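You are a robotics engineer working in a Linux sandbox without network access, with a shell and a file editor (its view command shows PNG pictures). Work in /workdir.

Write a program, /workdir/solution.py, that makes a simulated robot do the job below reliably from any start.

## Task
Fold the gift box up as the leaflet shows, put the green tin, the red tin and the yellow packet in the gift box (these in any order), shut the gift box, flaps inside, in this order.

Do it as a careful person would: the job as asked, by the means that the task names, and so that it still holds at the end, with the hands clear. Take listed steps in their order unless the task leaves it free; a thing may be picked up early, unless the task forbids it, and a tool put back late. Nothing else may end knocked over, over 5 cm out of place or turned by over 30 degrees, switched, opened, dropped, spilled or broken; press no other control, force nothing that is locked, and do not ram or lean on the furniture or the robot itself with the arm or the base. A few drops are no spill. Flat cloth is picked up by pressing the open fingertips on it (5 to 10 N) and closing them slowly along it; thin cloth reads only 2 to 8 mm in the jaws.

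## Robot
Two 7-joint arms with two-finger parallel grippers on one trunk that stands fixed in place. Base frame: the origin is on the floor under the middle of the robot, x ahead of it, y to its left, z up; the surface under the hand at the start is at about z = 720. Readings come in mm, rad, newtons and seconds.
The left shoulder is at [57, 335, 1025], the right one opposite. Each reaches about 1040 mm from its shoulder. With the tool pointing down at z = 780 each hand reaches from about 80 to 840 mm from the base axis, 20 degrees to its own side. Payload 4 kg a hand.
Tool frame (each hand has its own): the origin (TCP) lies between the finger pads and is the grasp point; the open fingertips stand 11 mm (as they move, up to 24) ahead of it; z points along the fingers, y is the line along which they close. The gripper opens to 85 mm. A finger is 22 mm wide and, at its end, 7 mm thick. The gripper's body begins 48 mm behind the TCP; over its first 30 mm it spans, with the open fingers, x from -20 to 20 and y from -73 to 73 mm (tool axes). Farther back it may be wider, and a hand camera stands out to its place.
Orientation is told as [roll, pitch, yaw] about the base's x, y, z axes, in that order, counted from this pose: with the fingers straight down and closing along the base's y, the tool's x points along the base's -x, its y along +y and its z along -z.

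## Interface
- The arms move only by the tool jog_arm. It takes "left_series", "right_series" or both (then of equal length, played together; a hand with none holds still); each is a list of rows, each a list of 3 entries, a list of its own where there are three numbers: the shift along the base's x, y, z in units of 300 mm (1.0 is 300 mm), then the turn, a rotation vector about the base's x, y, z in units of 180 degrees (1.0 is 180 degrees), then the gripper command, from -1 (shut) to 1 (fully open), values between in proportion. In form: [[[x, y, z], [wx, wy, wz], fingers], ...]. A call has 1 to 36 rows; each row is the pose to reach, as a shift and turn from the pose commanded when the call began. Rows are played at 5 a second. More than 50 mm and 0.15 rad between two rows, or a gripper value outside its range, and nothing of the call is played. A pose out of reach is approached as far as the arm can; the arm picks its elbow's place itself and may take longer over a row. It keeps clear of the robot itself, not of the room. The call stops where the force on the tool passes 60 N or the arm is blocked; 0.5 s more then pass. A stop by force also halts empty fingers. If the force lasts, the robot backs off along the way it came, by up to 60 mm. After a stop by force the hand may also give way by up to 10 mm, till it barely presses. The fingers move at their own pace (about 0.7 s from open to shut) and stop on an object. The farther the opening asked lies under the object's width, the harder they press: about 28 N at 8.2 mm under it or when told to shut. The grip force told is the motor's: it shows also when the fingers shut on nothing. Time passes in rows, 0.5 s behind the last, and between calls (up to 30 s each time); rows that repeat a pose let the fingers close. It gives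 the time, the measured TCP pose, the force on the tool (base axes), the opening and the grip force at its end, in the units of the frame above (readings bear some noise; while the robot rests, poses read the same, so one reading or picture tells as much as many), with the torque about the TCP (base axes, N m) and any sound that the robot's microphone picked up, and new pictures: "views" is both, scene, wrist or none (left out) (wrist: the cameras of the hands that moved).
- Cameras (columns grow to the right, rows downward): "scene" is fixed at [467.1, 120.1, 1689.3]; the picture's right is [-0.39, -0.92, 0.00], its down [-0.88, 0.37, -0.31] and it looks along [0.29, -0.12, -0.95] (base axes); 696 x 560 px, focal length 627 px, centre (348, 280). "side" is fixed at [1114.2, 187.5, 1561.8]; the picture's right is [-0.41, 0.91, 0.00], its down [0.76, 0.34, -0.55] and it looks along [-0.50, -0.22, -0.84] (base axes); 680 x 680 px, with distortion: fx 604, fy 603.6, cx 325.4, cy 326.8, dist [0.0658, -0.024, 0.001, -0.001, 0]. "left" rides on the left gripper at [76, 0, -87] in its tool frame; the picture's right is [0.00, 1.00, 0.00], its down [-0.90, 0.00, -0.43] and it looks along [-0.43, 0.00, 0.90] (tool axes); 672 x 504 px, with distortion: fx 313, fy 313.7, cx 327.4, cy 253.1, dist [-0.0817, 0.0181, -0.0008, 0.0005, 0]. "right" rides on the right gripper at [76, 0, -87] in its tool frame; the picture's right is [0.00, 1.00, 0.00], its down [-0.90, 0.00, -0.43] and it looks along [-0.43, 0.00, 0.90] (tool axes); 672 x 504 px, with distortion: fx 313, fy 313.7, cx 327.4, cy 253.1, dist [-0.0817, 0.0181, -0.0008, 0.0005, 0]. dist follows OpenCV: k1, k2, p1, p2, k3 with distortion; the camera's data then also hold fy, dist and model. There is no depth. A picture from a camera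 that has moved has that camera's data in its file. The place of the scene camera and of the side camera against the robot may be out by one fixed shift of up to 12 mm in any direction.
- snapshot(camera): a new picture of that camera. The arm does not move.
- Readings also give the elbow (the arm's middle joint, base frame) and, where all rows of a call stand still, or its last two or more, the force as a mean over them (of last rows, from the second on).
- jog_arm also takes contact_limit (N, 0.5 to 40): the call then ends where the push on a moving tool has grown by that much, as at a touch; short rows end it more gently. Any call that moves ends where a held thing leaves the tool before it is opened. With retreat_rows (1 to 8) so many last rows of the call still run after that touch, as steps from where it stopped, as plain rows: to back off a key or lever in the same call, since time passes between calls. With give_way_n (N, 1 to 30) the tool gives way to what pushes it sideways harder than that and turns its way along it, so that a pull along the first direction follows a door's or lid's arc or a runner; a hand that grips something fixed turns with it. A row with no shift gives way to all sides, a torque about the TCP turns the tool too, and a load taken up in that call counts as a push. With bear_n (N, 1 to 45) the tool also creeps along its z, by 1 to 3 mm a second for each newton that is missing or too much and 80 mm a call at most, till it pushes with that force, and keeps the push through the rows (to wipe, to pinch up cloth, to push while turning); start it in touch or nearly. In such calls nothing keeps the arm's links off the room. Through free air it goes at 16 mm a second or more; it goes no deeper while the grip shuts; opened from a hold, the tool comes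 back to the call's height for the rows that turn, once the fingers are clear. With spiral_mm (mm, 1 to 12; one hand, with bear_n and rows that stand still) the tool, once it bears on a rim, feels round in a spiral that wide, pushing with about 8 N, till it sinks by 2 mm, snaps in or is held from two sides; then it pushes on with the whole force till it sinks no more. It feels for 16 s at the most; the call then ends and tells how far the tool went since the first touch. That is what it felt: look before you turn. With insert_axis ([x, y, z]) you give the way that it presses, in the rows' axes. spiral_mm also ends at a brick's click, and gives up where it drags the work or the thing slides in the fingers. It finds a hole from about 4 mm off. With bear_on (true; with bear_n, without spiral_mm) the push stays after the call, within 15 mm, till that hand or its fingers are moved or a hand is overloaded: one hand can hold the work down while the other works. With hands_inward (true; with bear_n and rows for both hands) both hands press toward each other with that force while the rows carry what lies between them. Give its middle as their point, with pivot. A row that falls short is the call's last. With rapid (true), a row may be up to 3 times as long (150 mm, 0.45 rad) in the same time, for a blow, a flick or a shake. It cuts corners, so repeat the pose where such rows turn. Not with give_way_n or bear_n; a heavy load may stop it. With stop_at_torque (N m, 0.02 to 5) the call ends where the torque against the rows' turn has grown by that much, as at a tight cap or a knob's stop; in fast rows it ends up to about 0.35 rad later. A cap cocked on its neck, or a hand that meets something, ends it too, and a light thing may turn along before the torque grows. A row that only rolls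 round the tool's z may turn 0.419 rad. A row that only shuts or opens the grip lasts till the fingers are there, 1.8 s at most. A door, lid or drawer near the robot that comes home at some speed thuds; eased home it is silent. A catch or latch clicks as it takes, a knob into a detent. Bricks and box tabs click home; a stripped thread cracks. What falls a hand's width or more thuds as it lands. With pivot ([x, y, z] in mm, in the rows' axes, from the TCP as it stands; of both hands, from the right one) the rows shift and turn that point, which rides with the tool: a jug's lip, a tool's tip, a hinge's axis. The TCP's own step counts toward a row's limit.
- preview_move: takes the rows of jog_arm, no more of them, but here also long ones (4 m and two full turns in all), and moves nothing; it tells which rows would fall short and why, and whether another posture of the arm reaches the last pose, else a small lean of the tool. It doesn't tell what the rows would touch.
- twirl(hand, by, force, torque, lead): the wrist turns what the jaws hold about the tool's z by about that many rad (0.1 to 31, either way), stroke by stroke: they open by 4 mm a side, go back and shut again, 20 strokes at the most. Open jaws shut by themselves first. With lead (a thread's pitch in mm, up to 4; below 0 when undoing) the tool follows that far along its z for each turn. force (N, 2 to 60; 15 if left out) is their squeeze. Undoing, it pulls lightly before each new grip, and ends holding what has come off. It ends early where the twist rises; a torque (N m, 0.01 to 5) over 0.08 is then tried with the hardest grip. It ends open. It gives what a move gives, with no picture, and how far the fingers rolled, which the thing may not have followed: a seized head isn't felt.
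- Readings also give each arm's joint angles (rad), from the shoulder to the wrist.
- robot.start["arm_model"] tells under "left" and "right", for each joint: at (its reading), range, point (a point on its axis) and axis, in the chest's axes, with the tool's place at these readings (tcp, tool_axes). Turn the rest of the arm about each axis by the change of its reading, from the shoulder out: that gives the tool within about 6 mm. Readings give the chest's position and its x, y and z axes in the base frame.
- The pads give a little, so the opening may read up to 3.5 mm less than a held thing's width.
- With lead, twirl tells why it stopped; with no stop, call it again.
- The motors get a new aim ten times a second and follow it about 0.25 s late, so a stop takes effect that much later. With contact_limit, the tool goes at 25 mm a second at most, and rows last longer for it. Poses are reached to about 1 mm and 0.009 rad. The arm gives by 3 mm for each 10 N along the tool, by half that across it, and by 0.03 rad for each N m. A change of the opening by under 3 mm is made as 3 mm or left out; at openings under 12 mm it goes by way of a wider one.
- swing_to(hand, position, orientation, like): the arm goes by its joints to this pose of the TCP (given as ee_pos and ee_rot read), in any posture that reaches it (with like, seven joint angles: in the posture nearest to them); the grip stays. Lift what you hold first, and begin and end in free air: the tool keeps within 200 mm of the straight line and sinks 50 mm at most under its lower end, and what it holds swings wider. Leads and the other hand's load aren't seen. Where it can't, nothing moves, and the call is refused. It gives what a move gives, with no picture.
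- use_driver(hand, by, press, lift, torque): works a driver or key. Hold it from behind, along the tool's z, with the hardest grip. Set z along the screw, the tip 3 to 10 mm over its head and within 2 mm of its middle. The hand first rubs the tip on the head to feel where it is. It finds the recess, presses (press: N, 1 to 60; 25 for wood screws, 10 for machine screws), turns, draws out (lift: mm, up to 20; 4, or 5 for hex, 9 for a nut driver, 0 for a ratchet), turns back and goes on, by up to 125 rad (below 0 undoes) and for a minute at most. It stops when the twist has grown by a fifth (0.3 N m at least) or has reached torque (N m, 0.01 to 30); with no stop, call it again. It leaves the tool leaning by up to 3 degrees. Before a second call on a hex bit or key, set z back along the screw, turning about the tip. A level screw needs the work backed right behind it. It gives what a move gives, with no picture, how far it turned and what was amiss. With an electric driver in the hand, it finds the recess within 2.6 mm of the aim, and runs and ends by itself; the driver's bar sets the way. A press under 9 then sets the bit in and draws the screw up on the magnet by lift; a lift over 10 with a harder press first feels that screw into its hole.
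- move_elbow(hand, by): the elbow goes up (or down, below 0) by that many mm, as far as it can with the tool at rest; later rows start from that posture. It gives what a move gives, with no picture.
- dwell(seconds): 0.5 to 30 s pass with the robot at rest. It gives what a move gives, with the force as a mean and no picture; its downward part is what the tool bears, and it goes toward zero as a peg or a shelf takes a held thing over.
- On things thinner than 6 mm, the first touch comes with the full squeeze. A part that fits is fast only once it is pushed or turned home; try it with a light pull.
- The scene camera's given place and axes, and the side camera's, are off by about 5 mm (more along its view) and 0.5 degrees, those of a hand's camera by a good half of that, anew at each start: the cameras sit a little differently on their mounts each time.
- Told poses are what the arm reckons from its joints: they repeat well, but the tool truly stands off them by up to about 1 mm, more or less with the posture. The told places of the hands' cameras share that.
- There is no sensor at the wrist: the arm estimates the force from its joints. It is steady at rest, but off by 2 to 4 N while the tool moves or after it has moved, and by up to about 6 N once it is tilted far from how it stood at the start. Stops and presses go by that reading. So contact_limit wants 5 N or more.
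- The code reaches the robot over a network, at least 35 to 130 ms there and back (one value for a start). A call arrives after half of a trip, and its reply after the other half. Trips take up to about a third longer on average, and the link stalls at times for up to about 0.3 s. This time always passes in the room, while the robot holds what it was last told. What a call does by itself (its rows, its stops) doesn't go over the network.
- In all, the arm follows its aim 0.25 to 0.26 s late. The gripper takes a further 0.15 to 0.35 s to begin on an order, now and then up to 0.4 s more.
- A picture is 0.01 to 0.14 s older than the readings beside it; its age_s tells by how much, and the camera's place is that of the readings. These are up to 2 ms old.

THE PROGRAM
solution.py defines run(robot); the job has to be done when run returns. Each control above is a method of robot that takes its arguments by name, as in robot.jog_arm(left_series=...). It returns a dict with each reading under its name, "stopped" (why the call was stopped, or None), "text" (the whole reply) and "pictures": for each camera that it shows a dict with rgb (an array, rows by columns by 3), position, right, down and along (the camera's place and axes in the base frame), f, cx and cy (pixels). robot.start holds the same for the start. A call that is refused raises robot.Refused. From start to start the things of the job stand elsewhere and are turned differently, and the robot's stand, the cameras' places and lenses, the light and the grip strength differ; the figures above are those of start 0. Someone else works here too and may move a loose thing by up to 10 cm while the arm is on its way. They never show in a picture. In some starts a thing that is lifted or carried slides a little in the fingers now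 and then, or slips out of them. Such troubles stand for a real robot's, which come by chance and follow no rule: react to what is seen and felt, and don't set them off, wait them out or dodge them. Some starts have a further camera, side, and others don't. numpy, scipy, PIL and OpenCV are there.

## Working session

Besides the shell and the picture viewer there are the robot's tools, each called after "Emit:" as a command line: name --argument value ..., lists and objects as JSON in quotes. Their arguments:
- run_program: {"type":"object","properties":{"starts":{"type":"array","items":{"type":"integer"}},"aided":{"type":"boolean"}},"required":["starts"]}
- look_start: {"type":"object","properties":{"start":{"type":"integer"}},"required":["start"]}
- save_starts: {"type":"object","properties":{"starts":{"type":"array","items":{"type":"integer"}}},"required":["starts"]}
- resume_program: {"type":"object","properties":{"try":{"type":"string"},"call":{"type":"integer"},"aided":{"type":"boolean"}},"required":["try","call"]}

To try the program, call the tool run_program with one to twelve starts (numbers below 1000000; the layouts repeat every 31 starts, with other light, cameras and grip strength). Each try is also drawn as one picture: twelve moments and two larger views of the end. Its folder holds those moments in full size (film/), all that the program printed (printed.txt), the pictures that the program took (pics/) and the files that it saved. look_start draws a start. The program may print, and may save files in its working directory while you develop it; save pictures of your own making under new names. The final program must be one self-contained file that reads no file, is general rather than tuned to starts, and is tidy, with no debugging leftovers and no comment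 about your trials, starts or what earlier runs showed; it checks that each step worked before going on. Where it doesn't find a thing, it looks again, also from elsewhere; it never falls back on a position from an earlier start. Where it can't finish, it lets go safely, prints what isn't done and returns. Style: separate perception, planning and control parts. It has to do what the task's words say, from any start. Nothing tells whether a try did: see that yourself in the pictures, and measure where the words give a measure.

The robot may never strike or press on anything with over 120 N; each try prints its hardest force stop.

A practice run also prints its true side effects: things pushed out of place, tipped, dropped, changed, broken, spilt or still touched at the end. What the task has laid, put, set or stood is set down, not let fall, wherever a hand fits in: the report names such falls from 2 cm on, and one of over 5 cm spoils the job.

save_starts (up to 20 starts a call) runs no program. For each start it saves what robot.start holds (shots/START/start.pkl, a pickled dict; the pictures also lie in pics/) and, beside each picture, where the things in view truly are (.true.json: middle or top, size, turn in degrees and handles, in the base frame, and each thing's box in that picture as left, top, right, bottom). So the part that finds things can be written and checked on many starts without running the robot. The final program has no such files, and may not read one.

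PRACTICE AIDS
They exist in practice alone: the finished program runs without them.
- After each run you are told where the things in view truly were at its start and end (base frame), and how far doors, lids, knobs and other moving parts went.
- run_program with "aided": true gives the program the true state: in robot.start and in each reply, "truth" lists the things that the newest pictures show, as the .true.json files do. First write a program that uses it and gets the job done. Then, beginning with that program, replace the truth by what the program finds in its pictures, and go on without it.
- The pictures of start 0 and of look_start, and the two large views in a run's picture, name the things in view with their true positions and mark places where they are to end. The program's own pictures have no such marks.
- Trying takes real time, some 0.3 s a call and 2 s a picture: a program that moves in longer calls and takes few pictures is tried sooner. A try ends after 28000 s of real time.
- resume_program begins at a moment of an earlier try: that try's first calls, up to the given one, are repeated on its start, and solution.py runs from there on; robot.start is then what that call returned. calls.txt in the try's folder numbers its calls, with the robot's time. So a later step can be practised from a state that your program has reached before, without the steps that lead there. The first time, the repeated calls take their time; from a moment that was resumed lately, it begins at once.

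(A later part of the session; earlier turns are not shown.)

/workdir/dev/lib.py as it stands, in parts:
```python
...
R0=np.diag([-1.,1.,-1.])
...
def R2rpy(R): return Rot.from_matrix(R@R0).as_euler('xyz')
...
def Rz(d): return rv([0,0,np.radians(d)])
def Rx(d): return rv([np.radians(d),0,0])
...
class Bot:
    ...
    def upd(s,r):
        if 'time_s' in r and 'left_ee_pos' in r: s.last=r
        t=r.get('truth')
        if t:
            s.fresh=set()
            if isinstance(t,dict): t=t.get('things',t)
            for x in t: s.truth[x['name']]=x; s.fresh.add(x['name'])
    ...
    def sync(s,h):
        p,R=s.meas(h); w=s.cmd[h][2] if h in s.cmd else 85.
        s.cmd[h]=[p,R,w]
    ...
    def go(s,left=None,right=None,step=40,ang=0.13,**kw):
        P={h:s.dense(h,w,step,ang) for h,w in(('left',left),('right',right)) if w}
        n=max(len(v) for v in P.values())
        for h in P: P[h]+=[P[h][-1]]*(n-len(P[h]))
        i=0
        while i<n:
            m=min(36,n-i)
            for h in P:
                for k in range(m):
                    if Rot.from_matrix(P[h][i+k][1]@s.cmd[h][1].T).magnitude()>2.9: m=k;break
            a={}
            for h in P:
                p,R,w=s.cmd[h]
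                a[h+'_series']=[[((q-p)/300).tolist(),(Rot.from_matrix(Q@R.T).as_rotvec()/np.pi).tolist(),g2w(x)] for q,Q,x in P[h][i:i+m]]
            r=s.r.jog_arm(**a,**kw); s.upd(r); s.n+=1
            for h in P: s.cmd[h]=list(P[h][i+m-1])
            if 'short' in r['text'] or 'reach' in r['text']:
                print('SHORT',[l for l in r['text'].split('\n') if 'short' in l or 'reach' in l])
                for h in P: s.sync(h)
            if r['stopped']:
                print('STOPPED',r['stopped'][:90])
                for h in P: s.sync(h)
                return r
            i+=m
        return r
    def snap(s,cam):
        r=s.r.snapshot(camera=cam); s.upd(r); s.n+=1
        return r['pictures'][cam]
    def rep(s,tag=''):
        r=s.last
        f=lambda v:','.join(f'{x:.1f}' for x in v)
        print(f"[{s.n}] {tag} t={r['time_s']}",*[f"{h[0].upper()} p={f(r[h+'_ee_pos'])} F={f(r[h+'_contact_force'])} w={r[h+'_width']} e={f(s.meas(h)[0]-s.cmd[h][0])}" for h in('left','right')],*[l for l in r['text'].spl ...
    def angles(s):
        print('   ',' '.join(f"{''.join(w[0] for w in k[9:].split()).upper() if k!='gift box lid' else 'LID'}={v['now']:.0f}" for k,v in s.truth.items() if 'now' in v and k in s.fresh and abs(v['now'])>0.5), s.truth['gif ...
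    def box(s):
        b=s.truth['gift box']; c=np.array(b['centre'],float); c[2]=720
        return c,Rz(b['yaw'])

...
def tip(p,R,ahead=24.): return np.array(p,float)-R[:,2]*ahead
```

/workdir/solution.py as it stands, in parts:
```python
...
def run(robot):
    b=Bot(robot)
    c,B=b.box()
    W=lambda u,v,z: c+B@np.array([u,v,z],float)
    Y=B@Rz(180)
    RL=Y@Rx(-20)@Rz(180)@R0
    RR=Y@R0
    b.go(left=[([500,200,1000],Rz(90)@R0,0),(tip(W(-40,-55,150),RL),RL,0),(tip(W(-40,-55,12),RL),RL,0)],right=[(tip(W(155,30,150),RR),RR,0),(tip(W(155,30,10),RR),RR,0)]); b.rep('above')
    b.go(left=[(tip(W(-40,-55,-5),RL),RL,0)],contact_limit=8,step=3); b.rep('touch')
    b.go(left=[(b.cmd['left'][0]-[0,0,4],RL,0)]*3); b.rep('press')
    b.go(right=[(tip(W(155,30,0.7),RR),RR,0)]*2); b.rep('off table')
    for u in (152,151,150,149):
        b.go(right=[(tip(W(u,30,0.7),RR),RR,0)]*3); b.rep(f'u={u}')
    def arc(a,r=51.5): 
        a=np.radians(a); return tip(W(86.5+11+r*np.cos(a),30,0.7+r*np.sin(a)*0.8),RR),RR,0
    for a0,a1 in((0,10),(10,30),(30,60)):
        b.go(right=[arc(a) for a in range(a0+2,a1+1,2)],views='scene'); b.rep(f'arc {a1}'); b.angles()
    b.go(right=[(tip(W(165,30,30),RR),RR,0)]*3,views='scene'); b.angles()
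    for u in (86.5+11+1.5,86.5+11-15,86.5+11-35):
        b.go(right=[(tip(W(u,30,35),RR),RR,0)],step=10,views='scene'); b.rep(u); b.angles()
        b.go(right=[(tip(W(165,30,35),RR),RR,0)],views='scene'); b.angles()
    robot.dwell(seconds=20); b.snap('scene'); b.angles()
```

Emit:
run_program --starts '[26]' --aided true

```text
start 26: the program crashed; ended at 2 s after 2 calls; force stops 0; side effects: none; picture: runs/006_start26/film.png
truly, at the start (base frame, mm): gift box middle [486.0, -71.0, 721.0], turned 175.0 degrees; green tin middle [678.0, 298.0, 735.0], turned -55.0 degrees; gift box inside top [486.0, -72.0, 723.0], turned 175.0 degrees; red tin middle [600.0, 244.0, 735.0], turned -55.0 degrees; yellow packet middle [518.0, 187.0, 735.0], turned -55.0 degrees; narrow parts board middle [596.0, 241.0, 723.0], turned -55.0 degrees; gift box left side middle [599.0, -81.0, 721.0], turned to -0.0 degrees (shut 90.0, open 0.0); gift box back wall middle [477.0, -174.0, 721.0], turned to -0.0 degrees (shut 90.0, open 0.0); gift box left back ear middle [590.0, -183.0, 721.0], turned to 0.0 degrees (shut 90.0, open 0.0); gift box front wall middle [496.0, 32.0, 721.0], turned to -0.0 degrees (shut 90.0, open 0.0); gift box inner wall middle [501.0, 91.0, 721.0], turned to -0.0 degrees (shut 90.0, open 0.0); gift box left front ear middle [608.0, 21.0, 721.0], turned to -0.0 degrees (shut 90.0, open 0.0); gift box right side middle [374.0, -60.0, 721.0], turned to -0.0 degrees (shut 90.0, open 0.0); gift box lid middle [468.0, -271.0, 721.0], turned to 0.0 degrees (shut 90.0, open 0.0); gift box right back ear middle [365.0, -162.0, 721.0], turned to 0.0 degrees (shut 90.0, open 0.0); gift box left lid wing middle [569.0, -284.0, 721.0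], turned to 0.0 degrees (shut 90.0, open 0.0)
truly, at the end (base frame, mm): gift box middle [486.0, -71.0, 721.0], turned 175.0 degrees; green tin middle [678.0, 298.0, 735.0], turned -55.0 degrees; gift box inside top [486.0, -72.0, 723.0], turned 175.0 degrees; red tin middle [600.0, 244.0, 735.0], turned -55.0 degrees; yellow packet middle [518.0, 187.0, 735.0], turned -55.0 degrees; gift box right side middle [374.0, -60.0, 721.0], turned to -0.0 degrees (shut 90.0, open 0.0); gift box right back ear middle [365.0, -162.0, 721.0], turned to 0.0 degrees (shut 90.0, open 0.0); gift box right front ear middle [383.0, 42.0, 721.0], turned to -0.0 degrees (shut 90.0, open 0.0); gift box back wall middle [477.0, -174.0, 721.0], turned to -0.0 degrees (shut 90.0, open 0.0); gift box right lid wing middle [366.0, -265.0, 721.0], turned to 0.0 degrees (shut 90.0, open 0.0); gift box front wall middle [496.0, 32.0, 721.0], turned to -0.0 degrees (shut 90.0, open 0.0); gift box wall top middle [499.0, 62.0, 721.0], turned to -0.0 degrees (shut 90.0, open 0.0); gift box lid middle [468.0, -271.0, 721.0], turned to 0.0 degrees (shut 90.0, open 0.0); narrow parts board middle [596.0, 241.0, 723.0], turned -55.0 degrees; gift box inner wall middle [501.0, 91.0, 721.0], turned to -0.0 degrees (shut 90.0, open 0.0); gift box left side middle [599.0, -81.0, 721.0], turned to -0.0 degrees (shut 90.0, open 0.0)
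truly, parts that move: gift box left side turns from 90 (shut) to 0 (open) degrees: -0 at the start, -0 to -0 on the way, -0 at the end; gift box back wall turns from 90 (shut) to 0 (open) degrees: -0 at the start, -0 to -0 on the way, -0 at the end; gift box left back ear turns from 90 (shut) to 0 (open) degrees: 0 at the start, 0 to 0 on the way, 0 at the end; gift box front wall turns from 90 (shut) to 0 (open) degrees: -0 at the start, -0 to -0 on the way, -0 at the end; gift box inner wall turns from 90 (shut) to 0 (open) degrees: -0 at the start, -0 to -0 on the way, -0 at the end; gift box left front ear turns from 90 (shut) to 0 (open) degrees: -0 at the start, -0 to -0 on the way, -0 at the end; gift box right side turns from 90 (shut) to 0 (open) degrees: -0 at the start, -0 to -0 on the way, -0 at the end; gift box lid turns from 90 (shut) to 0 (open) degrees: 0 at the start, 0 to 0 on the way, 0 at the end
SHORT ['left hand out of reach, approached as far as the arm can: row 7 (row 7: joint 6, 7 at its end (1 is at the shoulder); short by 5.0 mm and 0.052 rad)']
Traceback (most recent call last):
  File "solution.py", line 10, in run
    b.go(left=[([500,200,1000],Rz(90)@R0,0),(tip(W(-40,-55,150),RL),RL,0),(tip(W(-40,-55,12),RL),RL,0)],right=[(tip(W(155,30,150),RR),RR,0),(tip(W(155,30,10),RR),RR,0)]); b.rep('above')
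    ~~~~^^^^^^^^^^^^^^^^^^^^^^^^^^^^^^^^^^^^^^^^^^^^^^^^^^^^^^^^^^^^^^^^^^^^^^^^^^^^^^^^^^^^^^^^^^^^^^^^^^^^^^^^^^^^^^^^^^^^^^^^^^^^^^^^^^^^^^^^^^^^^^^^^^^^^^^^^^^^^^^^^
  File "/workdir/dev/lib.py", line 52, in go
    r=s.r.jog_arm(**a,**kw); s.upd(r); s.n+=1
Refused: row 1 steps farther than a row can; nothing moved
```

```bash
cd /workdir; cat $(ls -d runs/* | tail -1)/printed.txt | head -20
```

```text
SHORT ['left hand out of reach, approached as far as the arm can: row 7 (row 7: joint 6, 7 at its end (1 is at the shoulder); short by 5.0 mm and 0.052 rad)']
Traceback (most recent call last):
  File "solution.py", line 10, in run
    b.go(left=[([500,200,1000],Rz(90)@R0,0),(tip(W(-40,-55,150),RL),RL,0),(tip(W(-40,-55,12),RL),RL,0)],right=[(tip(W(155,30,150),RR),RR,0),(tip(W(155,30,10),RR),RR,0)]); b.rep('above')
    ~~~~^^^^^^^^^^^^^^^^^^^^^^^^^^^^^^^^^^^^^^^^^^^^^^^^^^^^^^^^^^^^^^^^^^^^^^^^^^^^^^^^^^^^^^^^^^^^^^^^^^^^^^^^^^^^^^^^^^^^^^^^^^^^^^^^^^^^^^^^^^^^^^^^^^^^^^^^^^^^^^^^^
  File "/workdir/dev/lib.py", line 52, in go
    r=s.r.jog_arm(**a,**kw); s.upd(r); s.n+=1
Refused: row 1 steps farther than a row can; nothing moved
```

```bash
cd /workdir; python3 - <<'E'
import json,pickle,numpy as np
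for i in range(0,31,1):
    s=pickle.load(open(f'/workdir/shots/{i}/start.pkl','rb'))
    print(i,s['left_joint angles'],s['right_joint angles'], s['left_ee_rot'][2], s['right_ee_rot'][2])
E
```

```text
0 [-0.571, 0.457, -1.045, 1.593, 0.407, 1.328, 2.613] [-0.072, 0.553, -0.705, 1.382, 0.36, 1.333, 2.498] -0.002 0.0
1 [-0.157, 0.463, -0.614, 1.543, 0.276, 1.223, 2.641] [-0.688, 0.675, -1.44, 1.587, 0.67, 1.473, 2.346] 0.0 -0.005
2 [-0.417, 0.81, -1.086, 1.354, 0.707, 1.388, 2.482] [-0.239, 0.506, -0.853, 1.381, 0.377, 1.424, 2.536] 0.003 0.0
3 [-0.387, 0.265, -0.597, 1.592, 0.152, 1.332, 2.911] [0.257, 0.405, -0.454, 1.363, 0.175, 1.412, 2.436] 0.002 0.0
4 [-0.164, 0.468, -0.716, 1.375, 0.305, 1.408, 2.595] [-0.374, 0.529, -1.019, 1.424, 0.449, 1.435, 2.499] 0.0 0.002
5 [-0.578, 0.695, -1.096, 1.442, 0.62, 1.379, 2.602] [-0.164, 0.56, -0.782, 1.464, 0.401, 1.281, 2.487] 0.002 0.002
6 [-0.12, 0.469, -0.637, 1.426, 0.279, 1.339, 2.611] [-0.34, 0.773, -0.991, 1.325, 0.639, 1.372, 2.506] 0.002 0.0
7 [-0.051, 0.557, -0.695, 1.358, 0.354, 1.353, 2.496] [-0.433, 0.654, -0.963, 1.506, 0.55, 1.271, 2.545] 0.0 0.002
8 [-0.279, 0.689, -1.07, 1.473, 0.611, 1.34, 2.307] [-0.606, 0.702, -1.072, 1.515, 0.627, 1.302, 2.606] 0.002 0.0
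9 [0.496, 0.48, 0.848, 1.552, -0.372, 1.278, -2.737] [-0.136, 0.574, -0.77, 1.452, 0.405, 1.278, 2.471] 0.0 0.0
10 [-0.096, 0.483, -0.627, 1.426, 0.286, 1.323, 2.595] [-0.583, 0.764, -1.203, 1.403, 0.709, 1.445, 2.539] 0.002 0.0
11 [-0.387, 0.616, -0.796, 1.405, 0.445, 1.302, 2.71] [0.171, 0.646, -0.529, 1.293, 0.323, 1.285, 2.442] -0.002 0.0
12 [0.075, 0.483, -0.456, 1.306, 0.209, 1.4, 2.625] [-0.557, 0.775, -1.075, 1.412, 0.681, 1.354, 2.604] -0.004 0.001
13 [0.024, 0.616, -0.635, 1.401, 0.37, 1.244, 2.45] [-0.44, 0.576, -1.121, 1.482, 0.52, 1.407, 2.442] 0.001 0.0
14 [0.562, 0.436, 0.927, 1.597, -0.36, 1.288, -2.719] [-0.072, 0.574, -0.719, 1.401, 0.38, 1.307, 2.475] 0.0 0.0
15 [-0.452, 0.726, -1.262, 1.553, 0.7, 1.379, 2.269] [0.002, 0.356, -0.675, 1.464, 0.222, 1.396, 2.457] 0.002 0.002
16 [-0.185, 0.642, -0.595, 1.349, 0.361, 1.258, 2.714] [-0.379, 0.567, -1.093, 1.4, 0.499, 1.47, 2.447] 0.0 0.0
17 [-0.62, 0.623, -1.049, 1.583, 0.56, 1.264, 2.618] [0.024, 0.562, -0.625, 1.321, 0.328, 1.36, 2.499] 0.002 0.0
18 [-0.112, 0.482, -0.62, 1.464, 0.284, 1.29, 2.604] [-0.641, 0.599, -1.367, 1.489, 0.586, 1.524, 2.426] 0.004 0.0
19 [-0.086, 0.609, -0.777, 1.401, 0.429, 1.304, 2.428] [-0.524, 0.579, -1.19, 1.525, 0.543, 1.405, 2.44] 0.002 0.0
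20 [-0.258, 0.349, -0.585, 1.56, 0.197, 1.29, 2.789] [-0.321, 0.506, -0.862, 1.541, 0.394, 1.276, 2.548] 0.0 0.0
21 [0.66, 0.414, 1.299, 1.564, -0.4, 1.468, -2.482] [0.147, 0.606, -0.501, 1.314, 0.288, 1.293, 2.489] -0.002 -0.001
22 [-0.014, 0.536, -0.609, 1.374, 0.305, 1.326, 2.536] [-0.75, 0.675, -1.494, 1.607, 0.675, 1.494, 2.36] 0.002 0.002
23 [-0.567, 0.583, -1.187, 1.602, 0.553, 1.337, 2.445] [0.093, 0.618, -0.599, 1.316, 0.347, 1.307, 2.452] 0.0 0.003
24 [-0.049, 0.489, -0.621, 1.312, 0.278, 1.429, 2.585] [-0.639, 0.681, -1.403, 1.58, 0.675, 1.457, 2.334] 0.002 0.0
25 [-0.653, 0.707, -1.258, 1.466, 0.672, 1.452, 2.531] [-0.072, 0.538, -0.693, 1.367, 0.34, 1.358, 2.519] 0.0 0.0
26 [0.646, 0.644, 1.038, 1.515, -0.565, 1.307, -2.688] [0.113, 0.597, -0.585, 1.236, 0.319, 1.398, 2.471] 0.0 0.0
27 [-0.391, 0.592, -1.028, 1.562, 0.522, 1.286, 2.431] [-0.08, 0.517, -0.679, 1.361, 0.321, 1.375, 2.545] 0.001 0.0
28 [-0.023, 0.499, -0.611, 1.304, 0.283, 1.424, 2.571] [-0.407, 0.606, -0.974, 1.424, 0.503, 1.372, 2.56] 0.0 0.0
29 [-0.588, 0.572, -0.937, 1.536, 0.475, 1.276, 2.73] [0.099, 0.588, -0.588, 1.246, 0.318, 1.398, 2.48] 0.0 0.0
30 [-0.086, 0.279, -0.648, 1.543, 0.171, 1.374, 2.564] [-0.442, 0.689, -0.993, 1.431, 0.581, 1.332, 2.56] 0.0 0.0
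```

```bash
cd /workdir; cat >> dev/lib.py <<'E'

def _rot(a,t):
    K=np.array([[0,-a[2],a[1]],[a[2],0,-a[0]],[-a[1],a[0],0]]); return np.eye(3)+np.sin(t)*K+(1-np.cos(t))*K@K
class Arm:
    def __init__(s,start,h):
        m=start['arm_model'][h]; s.h=h; s.at=np.array(m['at']); s.lim=np.array(m['range']); o=np.array(start['chest position'])
        s.pt=np.array(m['point'])+o; s.ax=np.array(m['axis']); s.ax/=np.linalg.norm(s.ax,axis=1)[:,None]
        s.tcp=np.array(m['tcp'])+o; s.R=Rot.from_matrix(np.array(m['tool_axes']).T).as_matrix()
    def fk(s,q):
        R=np.eye(3); t=np.zeros(3); P=[];A=[]
        for i in range(7):
            P.append(R@s.pt[i]+t); A.append(R@s.ax[i])
            Q=_rot(s.ax[i],q[i]-s.at[i]); t=t+R@(s.pt[i]-Q@s.pt[i]); R=R@Q
        return R@s.tcp+t,R@s.R,np.array(P),np.array(A)
    def ik(s,p,R,q,n=60):
        q=np.array(q,float); mid=s.lim.mean(1); half=(s.lim[:,1]-s.lim[:,0])/2
        for it in range(n):
            x,Q,P,A=s.fk(q); e=np.r_[(p-x)/300,Rot.from_matrix(R@Q.T).as_rotvec()]
            J=np.vstack([np.cross(A,x-P).T/300,A.T]); Ji=J.T@np.linalg.inv(J@J.T+1e-3*np.eye(6))
            g=-((q-mid)/half)**5*0.3*(it<n-8)
            d=Ji@e+(np.eye(7)-Ji@J)@g; d*=min(1,0.4/max(1e-9,abs(d).max()))
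            q=np.clip(q+d,s.lim[:,0]+.02,s.lim[:,1]-.02)
        return q,np.linalg.norm(e)*300
    def best(s,p,R):
        sol=[]
        for j7 in(-2,0,2):
            q,e=s.ik(p,R,[-0.1,0.7,-0.7,1.4,0.4,1.2,j7])
            sol.append((e+abs((q-s.lim.mean(1))/(s.lim[:,1]-s.lim[:,0])*2).max(),q))
        return min(sol,key=lambda x:x[0])[1]
def swing(b,h,p,R):
    q=Arm(b.r.start if not hasattr(b,'st') else b.st,h).best(np.array(p,float),R)
    r=b.r.swing_to(hand=h,position=list(map(float,p)),orientation=R2rpy(R).tolist(),like=q.tolist()); b.upd(r); b.n+=1
    b.cmd[h]=[np.array(p,float),R,b.cmd[h][2]]
    print('swing',h,np.round(q,2),r[h+'_joint angles'],r['stopped'])
E
python3 - <<'E'
s=open('/workdir/dev/lib.py').read()
s=s.replace("""if 'short' in l or 'reach' in l])
                for h in P: s.sync(h)
""","""if 'short' in l or 'reach' in l])
                for h in P: s.sync(h)
                return r
""")
open('/workdir/dev/lib.py','w').write(s)
s=open('/workdir/solution.py').read()
s=s.replace("b.go(left=[([500,200,1000],Rz(90)@R0,0),(tip(W(-40,-55,150),RL),RL,0),","swing(b,'left',tip(W(-40,-155,200),RL),RL); b.go(left=[(tip(W(-40,-55,150),RL),RL,0),")
open('/workdir/solution.py','w').write(s)
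E
```

```text
(no output)
```

Emit:
run_program --starts '[26]' --aided true

```text
start 26: the program ran to its end; ended at 59 s after 21 calls; force stops 0; side effects: gift box is still touched; picture: runs/007_start26/film.png
truly, at the start (base frame, mm): gift box middle [486.0, -71.0, 721.0], turned 175.0 degrees; green tin middle [678.0, 298.0, 735.0], turned -55.0 degrees; gift box inside top [486.0, -72.0, 723.0], turned 175.0 degrees; red tin middle [600.0, 244.0, 735.0], turned -55.0 degrees; yellow packet middle [518.0, 187.0, 735.0], turned -55.0 degrees; narrow parts board middle [596.0, 241.0, 723.0], turned -55.0 degrees; gift box left side middle [599.0, -81.0, 721.0], turned to -0.0 degrees (shut 90.0, open 0.0); gift box back wall middle [477.0, -174.0, 721.0], turned to -0.0 degrees (shut 90.0, open 0.0); gift box left back ear middle [590.0, -183.0, 721.0], turned to 0.0 degrees (shut 90.0, open 0.0); gift box front wall middle [496.0, 32.0, 721.0], turned to -0.0 degrees (shut 90.0, open 0.0); gift box inner wall middle [501.0, 91.0, 721.0], turned to -0.0 degrees (shut 90.0, open 0.0); gift box left front ear middle [608.0, 21.0, 721.0], turned to -0.0 degrees (shut 90.0, open 0.0); gift box right side middle [374.0, -60.0, 721.0], turned to -0.0 degrees (shut 90.0, open 0.0); gift box lid middle [468.0, -271.0, 721.0], turned to 0.0 degrees (shut 90.0, open 0.0); gift box right back ear middle [365.0, -162.0, 721.0], turned to 0.0 degrees (shut 90.0, open 0.0); gift box left lid wing middle [569.0, -284.0, 721.0], turned to 0.0 degrees (shut 90.0, open 0.0)
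truly, at the end (base frame, mm): gift box middle [488.0, -71.0, 721.0], turned 175.0 degrees; green tin middle [678.0, 298.0, 735.0], turned -55.0 degrees; gift box inside top [487.0, -73.0, 723.0], turned 175.0 degrees; red tin middle [600.0, 244.0, 735.0], turned -55.0 degrees; yellow packet middle [518.0, 187.0, 735.0], turned -55.0 degrees; gift box front wall middle [497.0, 31.0, 721.0], turned to 0.0 degrees (shut 90.0, open 0.0); gift box wall top middle [500.0, 61.0, 722.0], turned to -0.0 degrees (shut 90.0, open 0.0); gift box right side middle [375.0, -61.0, 722.0], turned to 1.2 degrees (shut 90.0, open 0.0); gift box left front ear middle [609.0, 21.0, 722.0], turned to 0.0 degrees (shut 90.0, open 0.0); gift box left side middle [600.0, -82.0, 721.0], turned to 0.0 degrees (shut 90.0, open 0.0); gift box right back ear middle [366.0, -163.0, 722.0], turned to -0.0 degrees (shut 90.0, open 0.0); gift box inner wall middle [502.0, 90.0, 722.0], turned to -0.0 degrees (shut 90.0, open 0.0); gift box right front ear middle [384.0, 41.0, 722.0], turned to -0.0 degrees (shut 90.0, open 0.0); gift box back wall middle [478.0, -174.0, 721.0], turned to 0.0 degrees (shut 90.0, open 0.0); gift box left back ear middle [591.0, -184.0, 722.0], turned to 0.0 degrees (shut 90.0, open 0.0); gift box right lid wing middle [367.0, -266.0, 722.0], turned to -0.0 degrees (shut 90.0, open 0.0)
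truly, parts that move: gift box left side turns from 90 (shut) to 0 (open) degrees: -0 at the start, -0 to -0 on the way, 0 at the end; gift box back wall turns from 90 (shut) to 0 (open) degrees: -0 at the start, -0 to -0 on the way, 0 at the end; gift box left back ear turns from 90 (shut) to 0 (open) degrees: 0 at the start, 0 to 0 on the way, 0 at the end; gift box front wall turns from 90 (shut) to 0 (open) degrees: -0 at the start, -0 to -0 on the way, 0 at the end; gift box inner wall turns from 90 (shut) to 0 (open) degrees: -0 at the start, -0 to -0 on the way, -0 at the end; gift box left front ear turns from 90 (shut) to 0 (open) degrees: -0 at the start, -0 to -0 on the way, 0 at the end; gift box right side turns from 90 (shut) to 0 (open) degrees: -0 at the start, -0 to 1.3 on the way, 1.2 at the end; gift box lid turns from 90 (shut) to 0 (open) degrees: 0 at the start, 0 to 0 on the way, 0 at the end
68 -0.68  1.46  0.09  1.01 -0.37] [-0.11, 0.67, -0.654, 1.457, 0.068, 1.007, -0.354] None
[2] above t=10.0 L p=531.2,-11.4,754.7 F=0.2,1.1,-0.3 w=0.0 e=-0.2,0.1,0.1 R p=328.5,-87.6,753.9 F=-0.3,2.1,1.2 w=0.0 e=-0.5,-0.2,-0.1
STOPPED stopped in row 6 (left hand): the force on the tool changed by as much as was asked; the c
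[3] touch t=11.8 L p=531.3,-11.2,746.0 F=-1.3,1.7,2.1 w=0.0 e=0.0,0.0,0.0 R p=328.8,-87.5,754.4 F=-0.4,1.8,1.0 w=0.0 e=-0.2,-0.1,0.4
[4] press t=13.0 L p=531.3,-11.4,745.5 F=-1.5,3.3,8.1 w=0.0 e=0.0,-0.2,3.5 R p=328.7,-87.5,754.4 F=-0.2,1.9,1.2 w=0.0 e=-0.3,-0.1,0.4
[5] off table t=13.9 L p=531.3,-11.5,745.5 F=-1.4,3.4,8.2 w=0.0 e=0.0,-0.3,3.5 R p=328.8,-87.1,745.5 F=-0.7,0.4,1.0 w=0.0 e=-0.2,0.3,0.8
[6] u=152 t=15.1 L p=531.3,-11.5,745.5 F=-1.2,3.3,8.2 w=0.0 e=0.0,-0.3,3.5 R p=331.6,-87.5,745.4 F=-1.0,0.6,0.0 w=0.0 e=-0.4,0.1,0.7
[7] u=151 t=16.2 L p=531.4,-11.5,745.5 F=-1.3,3.2,8.1 w=0.0 e=0.1,-0.3,3.5 R p=332.7,-87.6,745.5 F=-1.4,0.6,-0.6 w=0.0 e=-0.3,0.1,0.8
[8] u=150 t=17.4 L p=531.4,-11.5,745.5 F=-1.3,3.0,8.1 w=0.0 e=0.1,-0.3,3.5 R p=333.3,-87.9,745.6 F=-1.0,0.5,-0.1 w=0.0 e=-0.7,-0.1,0.9
[9] u=149 t=18.5 L p=531.5,-11.6,745.5 F=-1.1,3.1,8.0 w=0.0 e=0.2,-0.4,3.5 R p=334.2,-87.7,745.5 F=-2.6,0.6,-0.2 w=0.0 e=-0.8,0.2,0.8
[10] arc 10 t=20.1 L p=531.8,-11.9,745.7 F=-0.3,2.7,7.1 w=0.0 e=0.5,-0.7,3.7 R p=336.1,-88.3,752.9 F=-0.8,0.2,-0.9 w=0.0 e=0.4,-0.3,1.0
    RS=1 [488.0, -71.0, 721.0] 175.0 0
[11] arc 30 t=22.6 L p=531.9,-11.9,745.7 F=-0.5,2.8,7.2 w=0.0 e=0.6,-0.7,3.7 R p=342.0,-88.5,766.1 F=-0.1,0.7,-1.0 w=0.0 e=0.2,0.0,0.8
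    RS=1 [488.0, -71.0, 721.0] 175.0 0
[12] arc 60 t=26.2 L p=531.9,-11.9,745.7 F=-0.2,2.8,7.0 w=0.0 e=0.6,-0.7,3.7 R p=360.5,-90.4,781.2 F=-0.9,0.6,-1.4 w=0.0 e=-0.1,-0.3,0.8
    RS=1 [488.0, -71.0, 721.0] 175.0 0
    RS=1 [488.0, -71.0, 721.0] 175.0 0
[14] 99.0 t=29.5 L p=531.9,-11.9,745.7 F=-0.3,2.6,7.2 w=0.0 e=0.6,-0.7,3.7 R p=385.1,-92.1,779.5 F=0.5,0.9,-0.9 w=0.0 e=0.3,0.2,0.5
    RS=1 [488.0, -71.0, 721.0] 175.0 0
    RS=1 [488.0, -71.0, 721.0] 175.0 0
[16] 82.5 t=32.9 L p=531.9,-12.0,745.7 F=-0.9,3.4,6.9 w=0.0 e=0.6,-0.8,3.7 R p=401.6,-93.8,779.4 F=-1.6,0.9,-1.0 w=0.0 e=0.4,-0.1,0.4
    RS=1 [488.0, -71.0, 721.0] 175.0 0
    RS=1 [488.0, -71.0, 721.0] 175.0 0
[18] 62.5 t=36.8 L p=532.0,-12.0,745.8 F=-1.1,3.2,6.8 w=0.0 e=0.7,-0.8,3.8 R p=421.4,-95.8,779.3 F=-1.6,0.3,1.6 w=0.0 e=0.3,-0.4,0.3
    RS=1 [488.0, -71.0, 721.0] 175.0 0
    RS=1 [488.0, -71.0, 721.0] 175.0 0
    RS=1 [488.0, -71.0, 721.0] 175.0 0
```

```bash
cd /workdir; cat $(ls -d runs/* | tail -1)/printed.txt | head -16
```

```text
swing left [-0.12  0.68 -0.68  1.46  0.09  1.01 -0.37] [-0.11, 0.67, -0.654, 1.457, 0.068, 1.007, -0.354] None
[2] above t=10.0 L p=531.2,-11.4,754.7 F=0.2,1.1,-0.3 w=0.0 e=-0.2,0.1,0.1 R p=328.5,-87.6,753.9 F=-0.3,2.1,1.2 w=0.0 e=-0.5,-0.2,-0.1
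STOPPED stopped in row 6 (left hand): the force on the tool changed by as much as was asked; the c
[3] touch t=11.8 L p=531.3,-11.2,746.0 F=-1.3,1.7,2.1 w=0.0 e=0.0,0.0,0.0 R p=328.8,-87.5,754.4 F=-0.4,1.8,1.0 w=0.0 e=-0.2,-0.1,0.4
[4] press t=13.0 L p=531.3,-11.4,745.5 F=-1.5,3.3,8.1 w=0.0 e=0.0,-0.2,3.5 R p=328.7,-87.5,754.4 F=-0.2,1.9,1.2 w=0.0 e=-0.3,-0.1,0.4
[5] off table t=13.9 L p=531.3,-11.5,745.5 F=-1.4,3.4,8.2 w=0.0 e=0.0,-0.3,3.5 R p=328.8,-87.1,745.5 F=-0.7,0.4,1.0 w=0.0 e=-0.2,0.3,0.8
[6] u=152 t=15.1 L p=531.3,-11.5,745.5 F=-1.2,3.3,8.2 w=0.0 e=0.0,-0.3,3.5 R p=331.6,-87.5,745.4 F=-1.0,0.6,0.0 w=0.0 e=-0.4,0.1,0.7
[7] u=151 t=16.2 L p=531.4,-11.5,745.5 F=-1.3,3.2,8.1 w=0.0 e=0.1,-0.3,3.5 R p=332.7,-87.6,745.5 F=-1.4,0.6,-0.6 w=0.0 e=-0.3,0.1,0.8
[8] u=150 t=17.4 L p=531.4,-11.5,745.5 F=-1.3,3.0,8.1 w=0.0 e=0.1,-0.3,3.5 R p=333.3,-87.9,745.6 F=-1.0,0.5,-0.1 w=0.0 e=-0.7,-0.1,0.9
[9] u=149 t=18.5 L p=531.5,-11.6,745.5 F=-1.1,3.1,8.0 w=0.0 e=0.2,-0.4,3.5 R p=334.2,-87.7,745.5 F=-2.6,0.6,-0.2 w=0.0 e=-0.8,0.2,0.8
[10] arc 10 t=20.1 L p=531.8,-11.9,745.7 F=-0.3,2.7,7.1 w=0.0 e=0.5,-0.7,3.7 R p=336.1,-88.3,752.9 F=-0.8,0.2,-0.9 w=0.0 e=0.4,-0.3,1.0
    RS=1 [488.0, -71.0, 721.0] 175.0 0
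[11] arc 30 t=22.6 L p=531.9,-11.9,745.7 F=-0.5,2.8,7.2 w=0.0 e=0.6,-0.7,3.7 R p=342.0,-88.5,766.1 F=-0.1,0.7,-1.0 w=0.0 e=0.2,0.0,0.8
    RS=1 [488.0, -71.0, 721.0] 175.0 0
[12] arc 60 t=26.2 L p=531.9,-11.9,745.7 F=-0.2,2.8,7.0 w=0.0 e=0.6,-0.7,3.7 R p=360.5,-90.4,781.2 F=-0.9,0.6,-1.4 w=0.0 e=-0.1,-0.3,0.8
    RS=1 [488.0, -71.0, 721.0] 175.0 0
```

```bash
cd /workdir; python3 - <<'E'
s=open('/workdir/solution.py').read()
s=s.replace("-[0,0,4]","-[0,0,10]").replace("0.7","-0.2").replace("(152,151,150,149)","(151,150,149,148,147,146)").replace("r=51.5","r=48.5")
s=s.replace("((0,10),(10,30),(30,60))","((0,2),(2,4),(4,10),(10,30),(30,60))")
open('/workdir/solution.py','w').write(s)
E
```

```text
(no output)
```

Emit:
run_program --starts '[26]' --aided true

```text
start 26: the program ran to its end; ended at 62 s after 25 calls; force stops 0; side effects: gift box is still touched; picture: runs/008_start26/film.png
truly, at the start (base frame, mm): gift box middle [486.0, -71.0, 721.0], turned 175.0 degrees; green tin middle [678.0, 298.0, 735.0], turned -55.0 degrees; gift box inside top [486.0, -72.0, 723.0], turned 175.0 degrees; red tin middle [600.0, 244.0, 735.0], turned -55.0 degrees; yellow packet middle [518.0, 187.0, 735.0], turned -55.0 degrees; narrow parts board middle [596.0, 241.0, 723.0], turned -55.0 degrees; gift box left side middle [599.0, -81.0, 721.0], turned to -0.0 degrees (shut 90.0, open 0.0); gift box back wall middle [477.0, -174.0, 721.0], turned to -0.0 degrees (shut 90.0, open 0.0); gift box left back ear middle [590.0, -183.0, 721.0], turned to 0.0 degrees (shut 90.0, open 0.0); gift box front wall middle [496.0, 32.0, 721.0], turned to -0.0 degrees (shut 90.0, open 0.0); gift box inner wall middle [501.0, 91.0, 721.0], turned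 to -0.0 degrees (shut 90.0, open 0.0); gift box left front ear middle [608.0, 21.0, 721.0], turned to -0.0 degrees (shut 90.0, open 0.0); gift box right side middle [374.0, -60.0, 721.0], turned to -0.0 degrees (shut 90.0, open 0.0); gift box lid middle [468.0, -271.0, 721.0], turned to 0.0 degrees (shut 90.0, open 0.0); gift box right back ear middle [365.0, -162.0, 721.0], turned to 0.0 degrees (shut 90.0, open 0.0); gift box left lid wing middle [569.0, -284.0, 721.0], turned to 0.0 degrees (shut 90.0, open 0.0)
truly, at the end (base frame, mm): gift box middle [489.0, -72.0, 721.0], turned 175.0 degrees; green tin middle [678.0, 298.0, 735.0], turned -55.0 degrees; gift box inside top [489.0, -74.0, 723.0], turned 175.0 degrees; red tin middle [600.0, 244.0, 735.0], turned -55.0 degrees; yellow packet middle [518.0, 187.0, 735.0], turned -55.0 degrees; gift box front wall middle [498.0, 30.0, 721.0], turned to 0.0 degrees (shut 90.0, open 0.0); gift box wall top middle [501.0, 60.0, 722.0], turned to -0.0 degrees (shut 90.0, open 0.0); gift box right side middle [377.0, -63.0, 722.0], turned to 0.5 degrees (shut 90.0, open 0.0); gift box left front ear middle [611.0, 20.0, 722.0], turned to 0.0 degrees (shut 90.0, open 0.0); gift box left side middle [602.0, -82.0, 721.0], turned to 0.0 degrees (shut 90.0, open 0.0); gift box right back ear middle [368.0, -165.0, 722.0], turned to 0.0 degrees (shut 90.0, open 0.0); gift box inner wall middle [503.0, 90.0, 722.0], turned to -0.0 degrees (shut 90.0, open 0.0); gift box right front ear middle [386.0, 39.0, 722.0], turned to 0.0 degrees (shut 90.0, open 0.0); gift box back wall middle [481.0, -175.0, 721.0], turned to 0.0 degrees (shut 90.0, open 0.0); gift box left back ear middle [593.0, -184.0, 722.0], turned to 0.0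 degrees (shut 90.0, open 0.0); gift box right lid wing middle [370.0, -267.0, 722.0], turned to 0.0 degrees (shut 90.0, open 0.0)
truly, parts that move: gift box left side turns from 90 (shut) to 0 (open) degrees: -0 at the start, -0 to -0 on the way, 0 at the end; gift box back wall turns from 90 (shut) to 0 (open) degrees: -0 at the start, -0 to -0 on the way, 0 at the end; gift box left back ear turns from 90 (shut) to 0 (open) degrees: 0 at the start, 0 to 0 on the way, 0 at the end; gift box front wall turns from 90 (shut) to 0 (open) degrees: -0 at the start, -0 to -0 on the way, 0 at the end; gift box inner wall turns from 90 (shut) to 0 (open) degrees: -0 at the start, -0 to -0 on the way, -0 at the end; gift box left front ear turns from 90 (shut) to 0 (open) degrees: -0 at the start, -0 to -0 on the way, 0 at the end; gift box right side turns from 90 (shut) to 0 (open) degrees: -0 at the start, -0 to 4.2 on the way, 0.5 at the end; gift box lid turns from 90 (shut) to 0 (open) degrees: 0 at the start, 0 to 0 on the way, 0 at the end
e t=14.2 L p=531.8,-11.6,744.9 F=-4.1,5.5,17.7 w=0.0 e=0.5,-0.4,8.9 R p=328.2,-87.3,743.7 F=0.5,0.2,1.3 w=0.0 e=-0.8,0.1,-0.1
[6] u=151 t=15.3 L p=531.8,-11.7,744.9 F=-3.8,5.5,17.6 w=0.0 e=0.5,-0.5,8.9 R p=332.5,-88.3,744.1 F=0.4,1.4,-0.9 w=0.0 e=-0.5,-0.6,0.3
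[7] u=150 t=16.4 L p=531.9,-11.7,744.9 F=-3.7,5.6,17.4 w=0.0 e=0.6,-0.5,8.9 R p=333.7,-87.4,744.4 F=0.0,1.4,-1.2 w=0.0 e=-0.3,0.4,0.6
[8] u=149 t=17.6 L p=531.9,-11.8,744.9 F=-3.6,5.4,17.6 w=0.0 e=0.6,-0.6,8.9 R p=334.5,-87.8,744.4 F=-0.2,1.2,-1.5 w=0.0 e=-0.5,0.1,0.6
[9] u=148 t=18.8 L p=532.0,-11.9,744.9 F=-3.5,5.2,17.4 w=0.0 e=0.7,-0.7,8.9 R p=334.8,-88.1,744.5 F=-1.5,1.4,-1.0 w=0.0 e=-1.1,-0.1,0.7
[10] u=147 t=19.9 L p=532.7,-12.1,745.0 F=-2.6,4.8,18.1 w=0.0 e=1.4,-0.9,9.0 R p=335.3,-88.4,744.3 F=-3.5,0.5,-1.0 w=0.0 e=-1.6,-0.3,0.5
[11] u=146 t=21.1 L p=533.1,-12.3,745.0 F=-1.6,4.6,18.2 w=0.0 e=1.8,-1.1,9.0 R p=335.8,-88.8,744.3 F=-4.8,0.4,-0.6 w=0.0 e=-2.1,-0.6,0.5
[12] arc 2 t=21.8 L p=533.2,-12.3,744.8 F=-1.3,4.3,18.2 w=0.0 e=1.9,-1.1,8.8 R p=336.3,-88.9,745.1 F=-4.4,1.0,-1.4 w=0.0 e=-1.7,-0.7,-0.1
     [489.0, -72.0, 721.0] 175.0 0
[13] arc 4 t=22.6 L p=533.3,-12.3,744.8 F=-1.2,4.3,18.0 w=0.0 e=2.0,-1.1,8.8 R p=336.5,-89.2,746.3 F=-2.7,0.4,-1.9 w=0.0 e=-1.6,-1.0,-0.2
    RS=2 [489.0, -72.0, 721.0] 175.0 0
[14] arc 10 t=23.7 L p=533.5,-12.4,744.8 F=-1.0,4.0,18.0 w=0.0 e=2.2,-1.2,8.8 R p=337.2,-88.8,750.4 F=-3.8,-0.3,-2.8 w=0.0 e=-1.5,-0.6,-0.1
    RS=4 [489.0, -72.0, 721.0] 175.0 0
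[15] arc 30 t=26.3 L p=533.6,-12.5,744.8 F=-0.8,4.0,17.9 w=0.0 e=2.3,-1.3,8.8 R p=344.3,-88.8,763.3 F=-1.4,0.1,-2.1 w=0.0 e=-0.1,-0.1,0.1
     [489.0, -72.0, 721.0] 175.0 0
[16] arc 60 t=29.9 L p=533.6,-12.6,744.8 F=-0.7,3.9,18.0 w=0.0 e=2.3,-1.4,8.8 R p=362.1,-90.6,778.2 F=-0.4,1.9,-0.8 w=0.0 e=0.0,-0.3,0.8
     [489.0, -72.0, 721.0] 175.0 0
     [489.0, -72.0, 721.0] 175.0 0
[18] 99.0 t=33.2 L p=533.7,-12.6,744.8 F=-0.7,4.0,17.9 w=0.0 e=2.4,-1.4,8.8 R p=385.2,-92.3,780.0 F=-1.6,0.3,-0.9 w=0.0 e=0.4,-0.0,1.0
     [489.0, -72.0, 721.0] 175.0 0
     [489.0, -72.0, 721.0] 175.0 0
[20] 82.5 t=36.5 L p=533.7,-12.6,744.8 F=-0.6,4.0,17.7 w=0.0 e=2.4,-1.4,8.8 R p=400.9,-94.4,779.5 F=-1.1,-0.5,0.3 w=0.0 e=-0.3,-0.7,0.5
     [489.0, -72.0, 721.0] 175.0 0
     [489.0, -72.0, 721.0] 175.0 0
[22] 62.5 t=40.4 L p=533.7,-12.7,744.8 F=-0.6,3.7,17.9 w=0.0 e=2.4,-1.5,8.8 R p=420.7,-95.2,779.2 F=-1.3,0.2,-1.1 w=0.0 e=-0.4,0.2,0.2
     [489.0, -72.0, 721.0] 175.0 0
     [489.0, -72.0, 721.0] 175.0 0
     [489.0, -72.0, 721.0] 175.0 0
```

```bash
cd /workdir; cat $(ls -d runs/* | tail -1)/printed.txt | head -8
```

```text
swing left [-0.12  0.68 -0.68  1.46  0.09  1.01 -0.37] [-0.105, 0.67, -0.648, 1.454, 0.066, 1.012, -0.354] None
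[2] above t=10.2 L p=531.2,-11.5,754.5 F=0.5,1.4,0.4 w=0.0 e=-0.2,0.0,-0.1 R p=328.9,-87.3,754.2 F=-0.3,2.3,1.6 w=0.0 e=-0.1,0.1,0.2
STOPPED stopped in row 6 (left hand): the force on the tool changed by as much as was asked; the c
[3] touch t=12.1 L p=531.3,-11.2,746.0 F=0.0,1.3,3.0 w=0.0 e=0.0,0.0,0.0 R p=328.9,-87.5,754.3 F=-0.1,2.4,1.5 w=0.0 e=-0.1,-0.1,0.3
[4] press t=13.2 L p=531.7,-11.6,744.9 F=-4.2,5.5,17.6 w=0.0 e=0.4,-0.4,8.9 R p=328.6,-87.4,754.4 F=-0.2,2.4,1.4 w=0.0 e=-0.4,-0.0,0.4
[5] off table t=14.2 L p=531.8,-11.6,744.9 F=-4.1,5.5,17.7 w=0.0 e=0.5,-0.4,8.9 R p=328.2,-87.3,743.7 F=0.5,0.2,1.3 w=0.0 e=-0.8,0.1,-0.1
[6] u=151 t=15.3 L p=531.8,-11.7,744.9 F=-3.8,5.5,17.6 w=0.0 e=0.5,-0.5,8.9 R p=332.5,-88.3,744.1 F=0.4,1.4,-0.9 w=0.0 e=-0.5,-0.6,0.3
[7] u=150 t=16.4 L p=531.9,-11.7,744.9 F=-3.7,5.6,17.4 w=0.0 e=0.6,-0.5,8.9 R p=333.7,-87.4,744.4 F=0.0,1.4,-1.2 w=0.0 e=-0.3,0.4,0.6
```

```bash
cd /workdir; cat > solution.py <<'E'
import sys,os; sys.path.insert(0,'/workdir/dev')
from lib import *
def run(robot):
    b=Bot(robot)
    c,B=b.box()
    W=lambda u,v,z: c+B@np.array([u,v,z],float)
    Y=B@Rz(180)
    RL=Y@Rx(-15)@Rz(180)@R0
    RR=Y@R0
    swing(b,'left',tip(W(-40,-155,200),RL),RL); b.go(left=[(tip(W(-40,-40,150),RL),RL,0),(tip(W(-40,-40,12),RL),RL,0)],right=[(tip(W(155,20,150),RR),RR,0),(tip(W(155,20,10),RR),RR,0)])
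    b.go(left=[(tip(W(-40,-40,-14),RL),RL,0)]*3,step=5); b.rep('press')
    b.go(right=[(tip(W(155,20,-.2),RR),RR,0)]*2)
    for u in (146,142,138):
        b.go(right=[(tip(W(u,20,-.2),RR),RR,0)]*3,step=2); b.rep(f'u={u}')
    def arc(a,r=53.3): 
        pre=12.8*np.clip((50-a)/30,0,1)
        a=np.radians(a); return tip(W(86.5+11+r*np.cos(a)-pre,20,-.2+r*np.sin(a)*0.8),RR),RR,0
    for a0,a1 in((0,4),(4,10),(10,20),(20,30),(30,60)):
        b.go(right=[arc(a) for a in range(a0+2,a1+1,2)],views='scene'); b.rep(f'arc {a1}'); b.angles()
    b.go(right=[(tip(W(165,20,30),RR),RR,0)]*3,views='scene'); b.angles()
    for u in (86.5+11+1.5,86.5+11-15,86.5+11-35):
        b.go(right=[(tip(W(u,20,30),RR),RR,0)],step=10,views='scene'); b.rep(u); b.angles()
        b.go(right=[(tip(W(165,20,30),RR),RR,0)],views='scene'); b.angles()
    robot.dwell(seconds=20); b.snap('scene'); b.angles()
E
```

```text
(no output)
```

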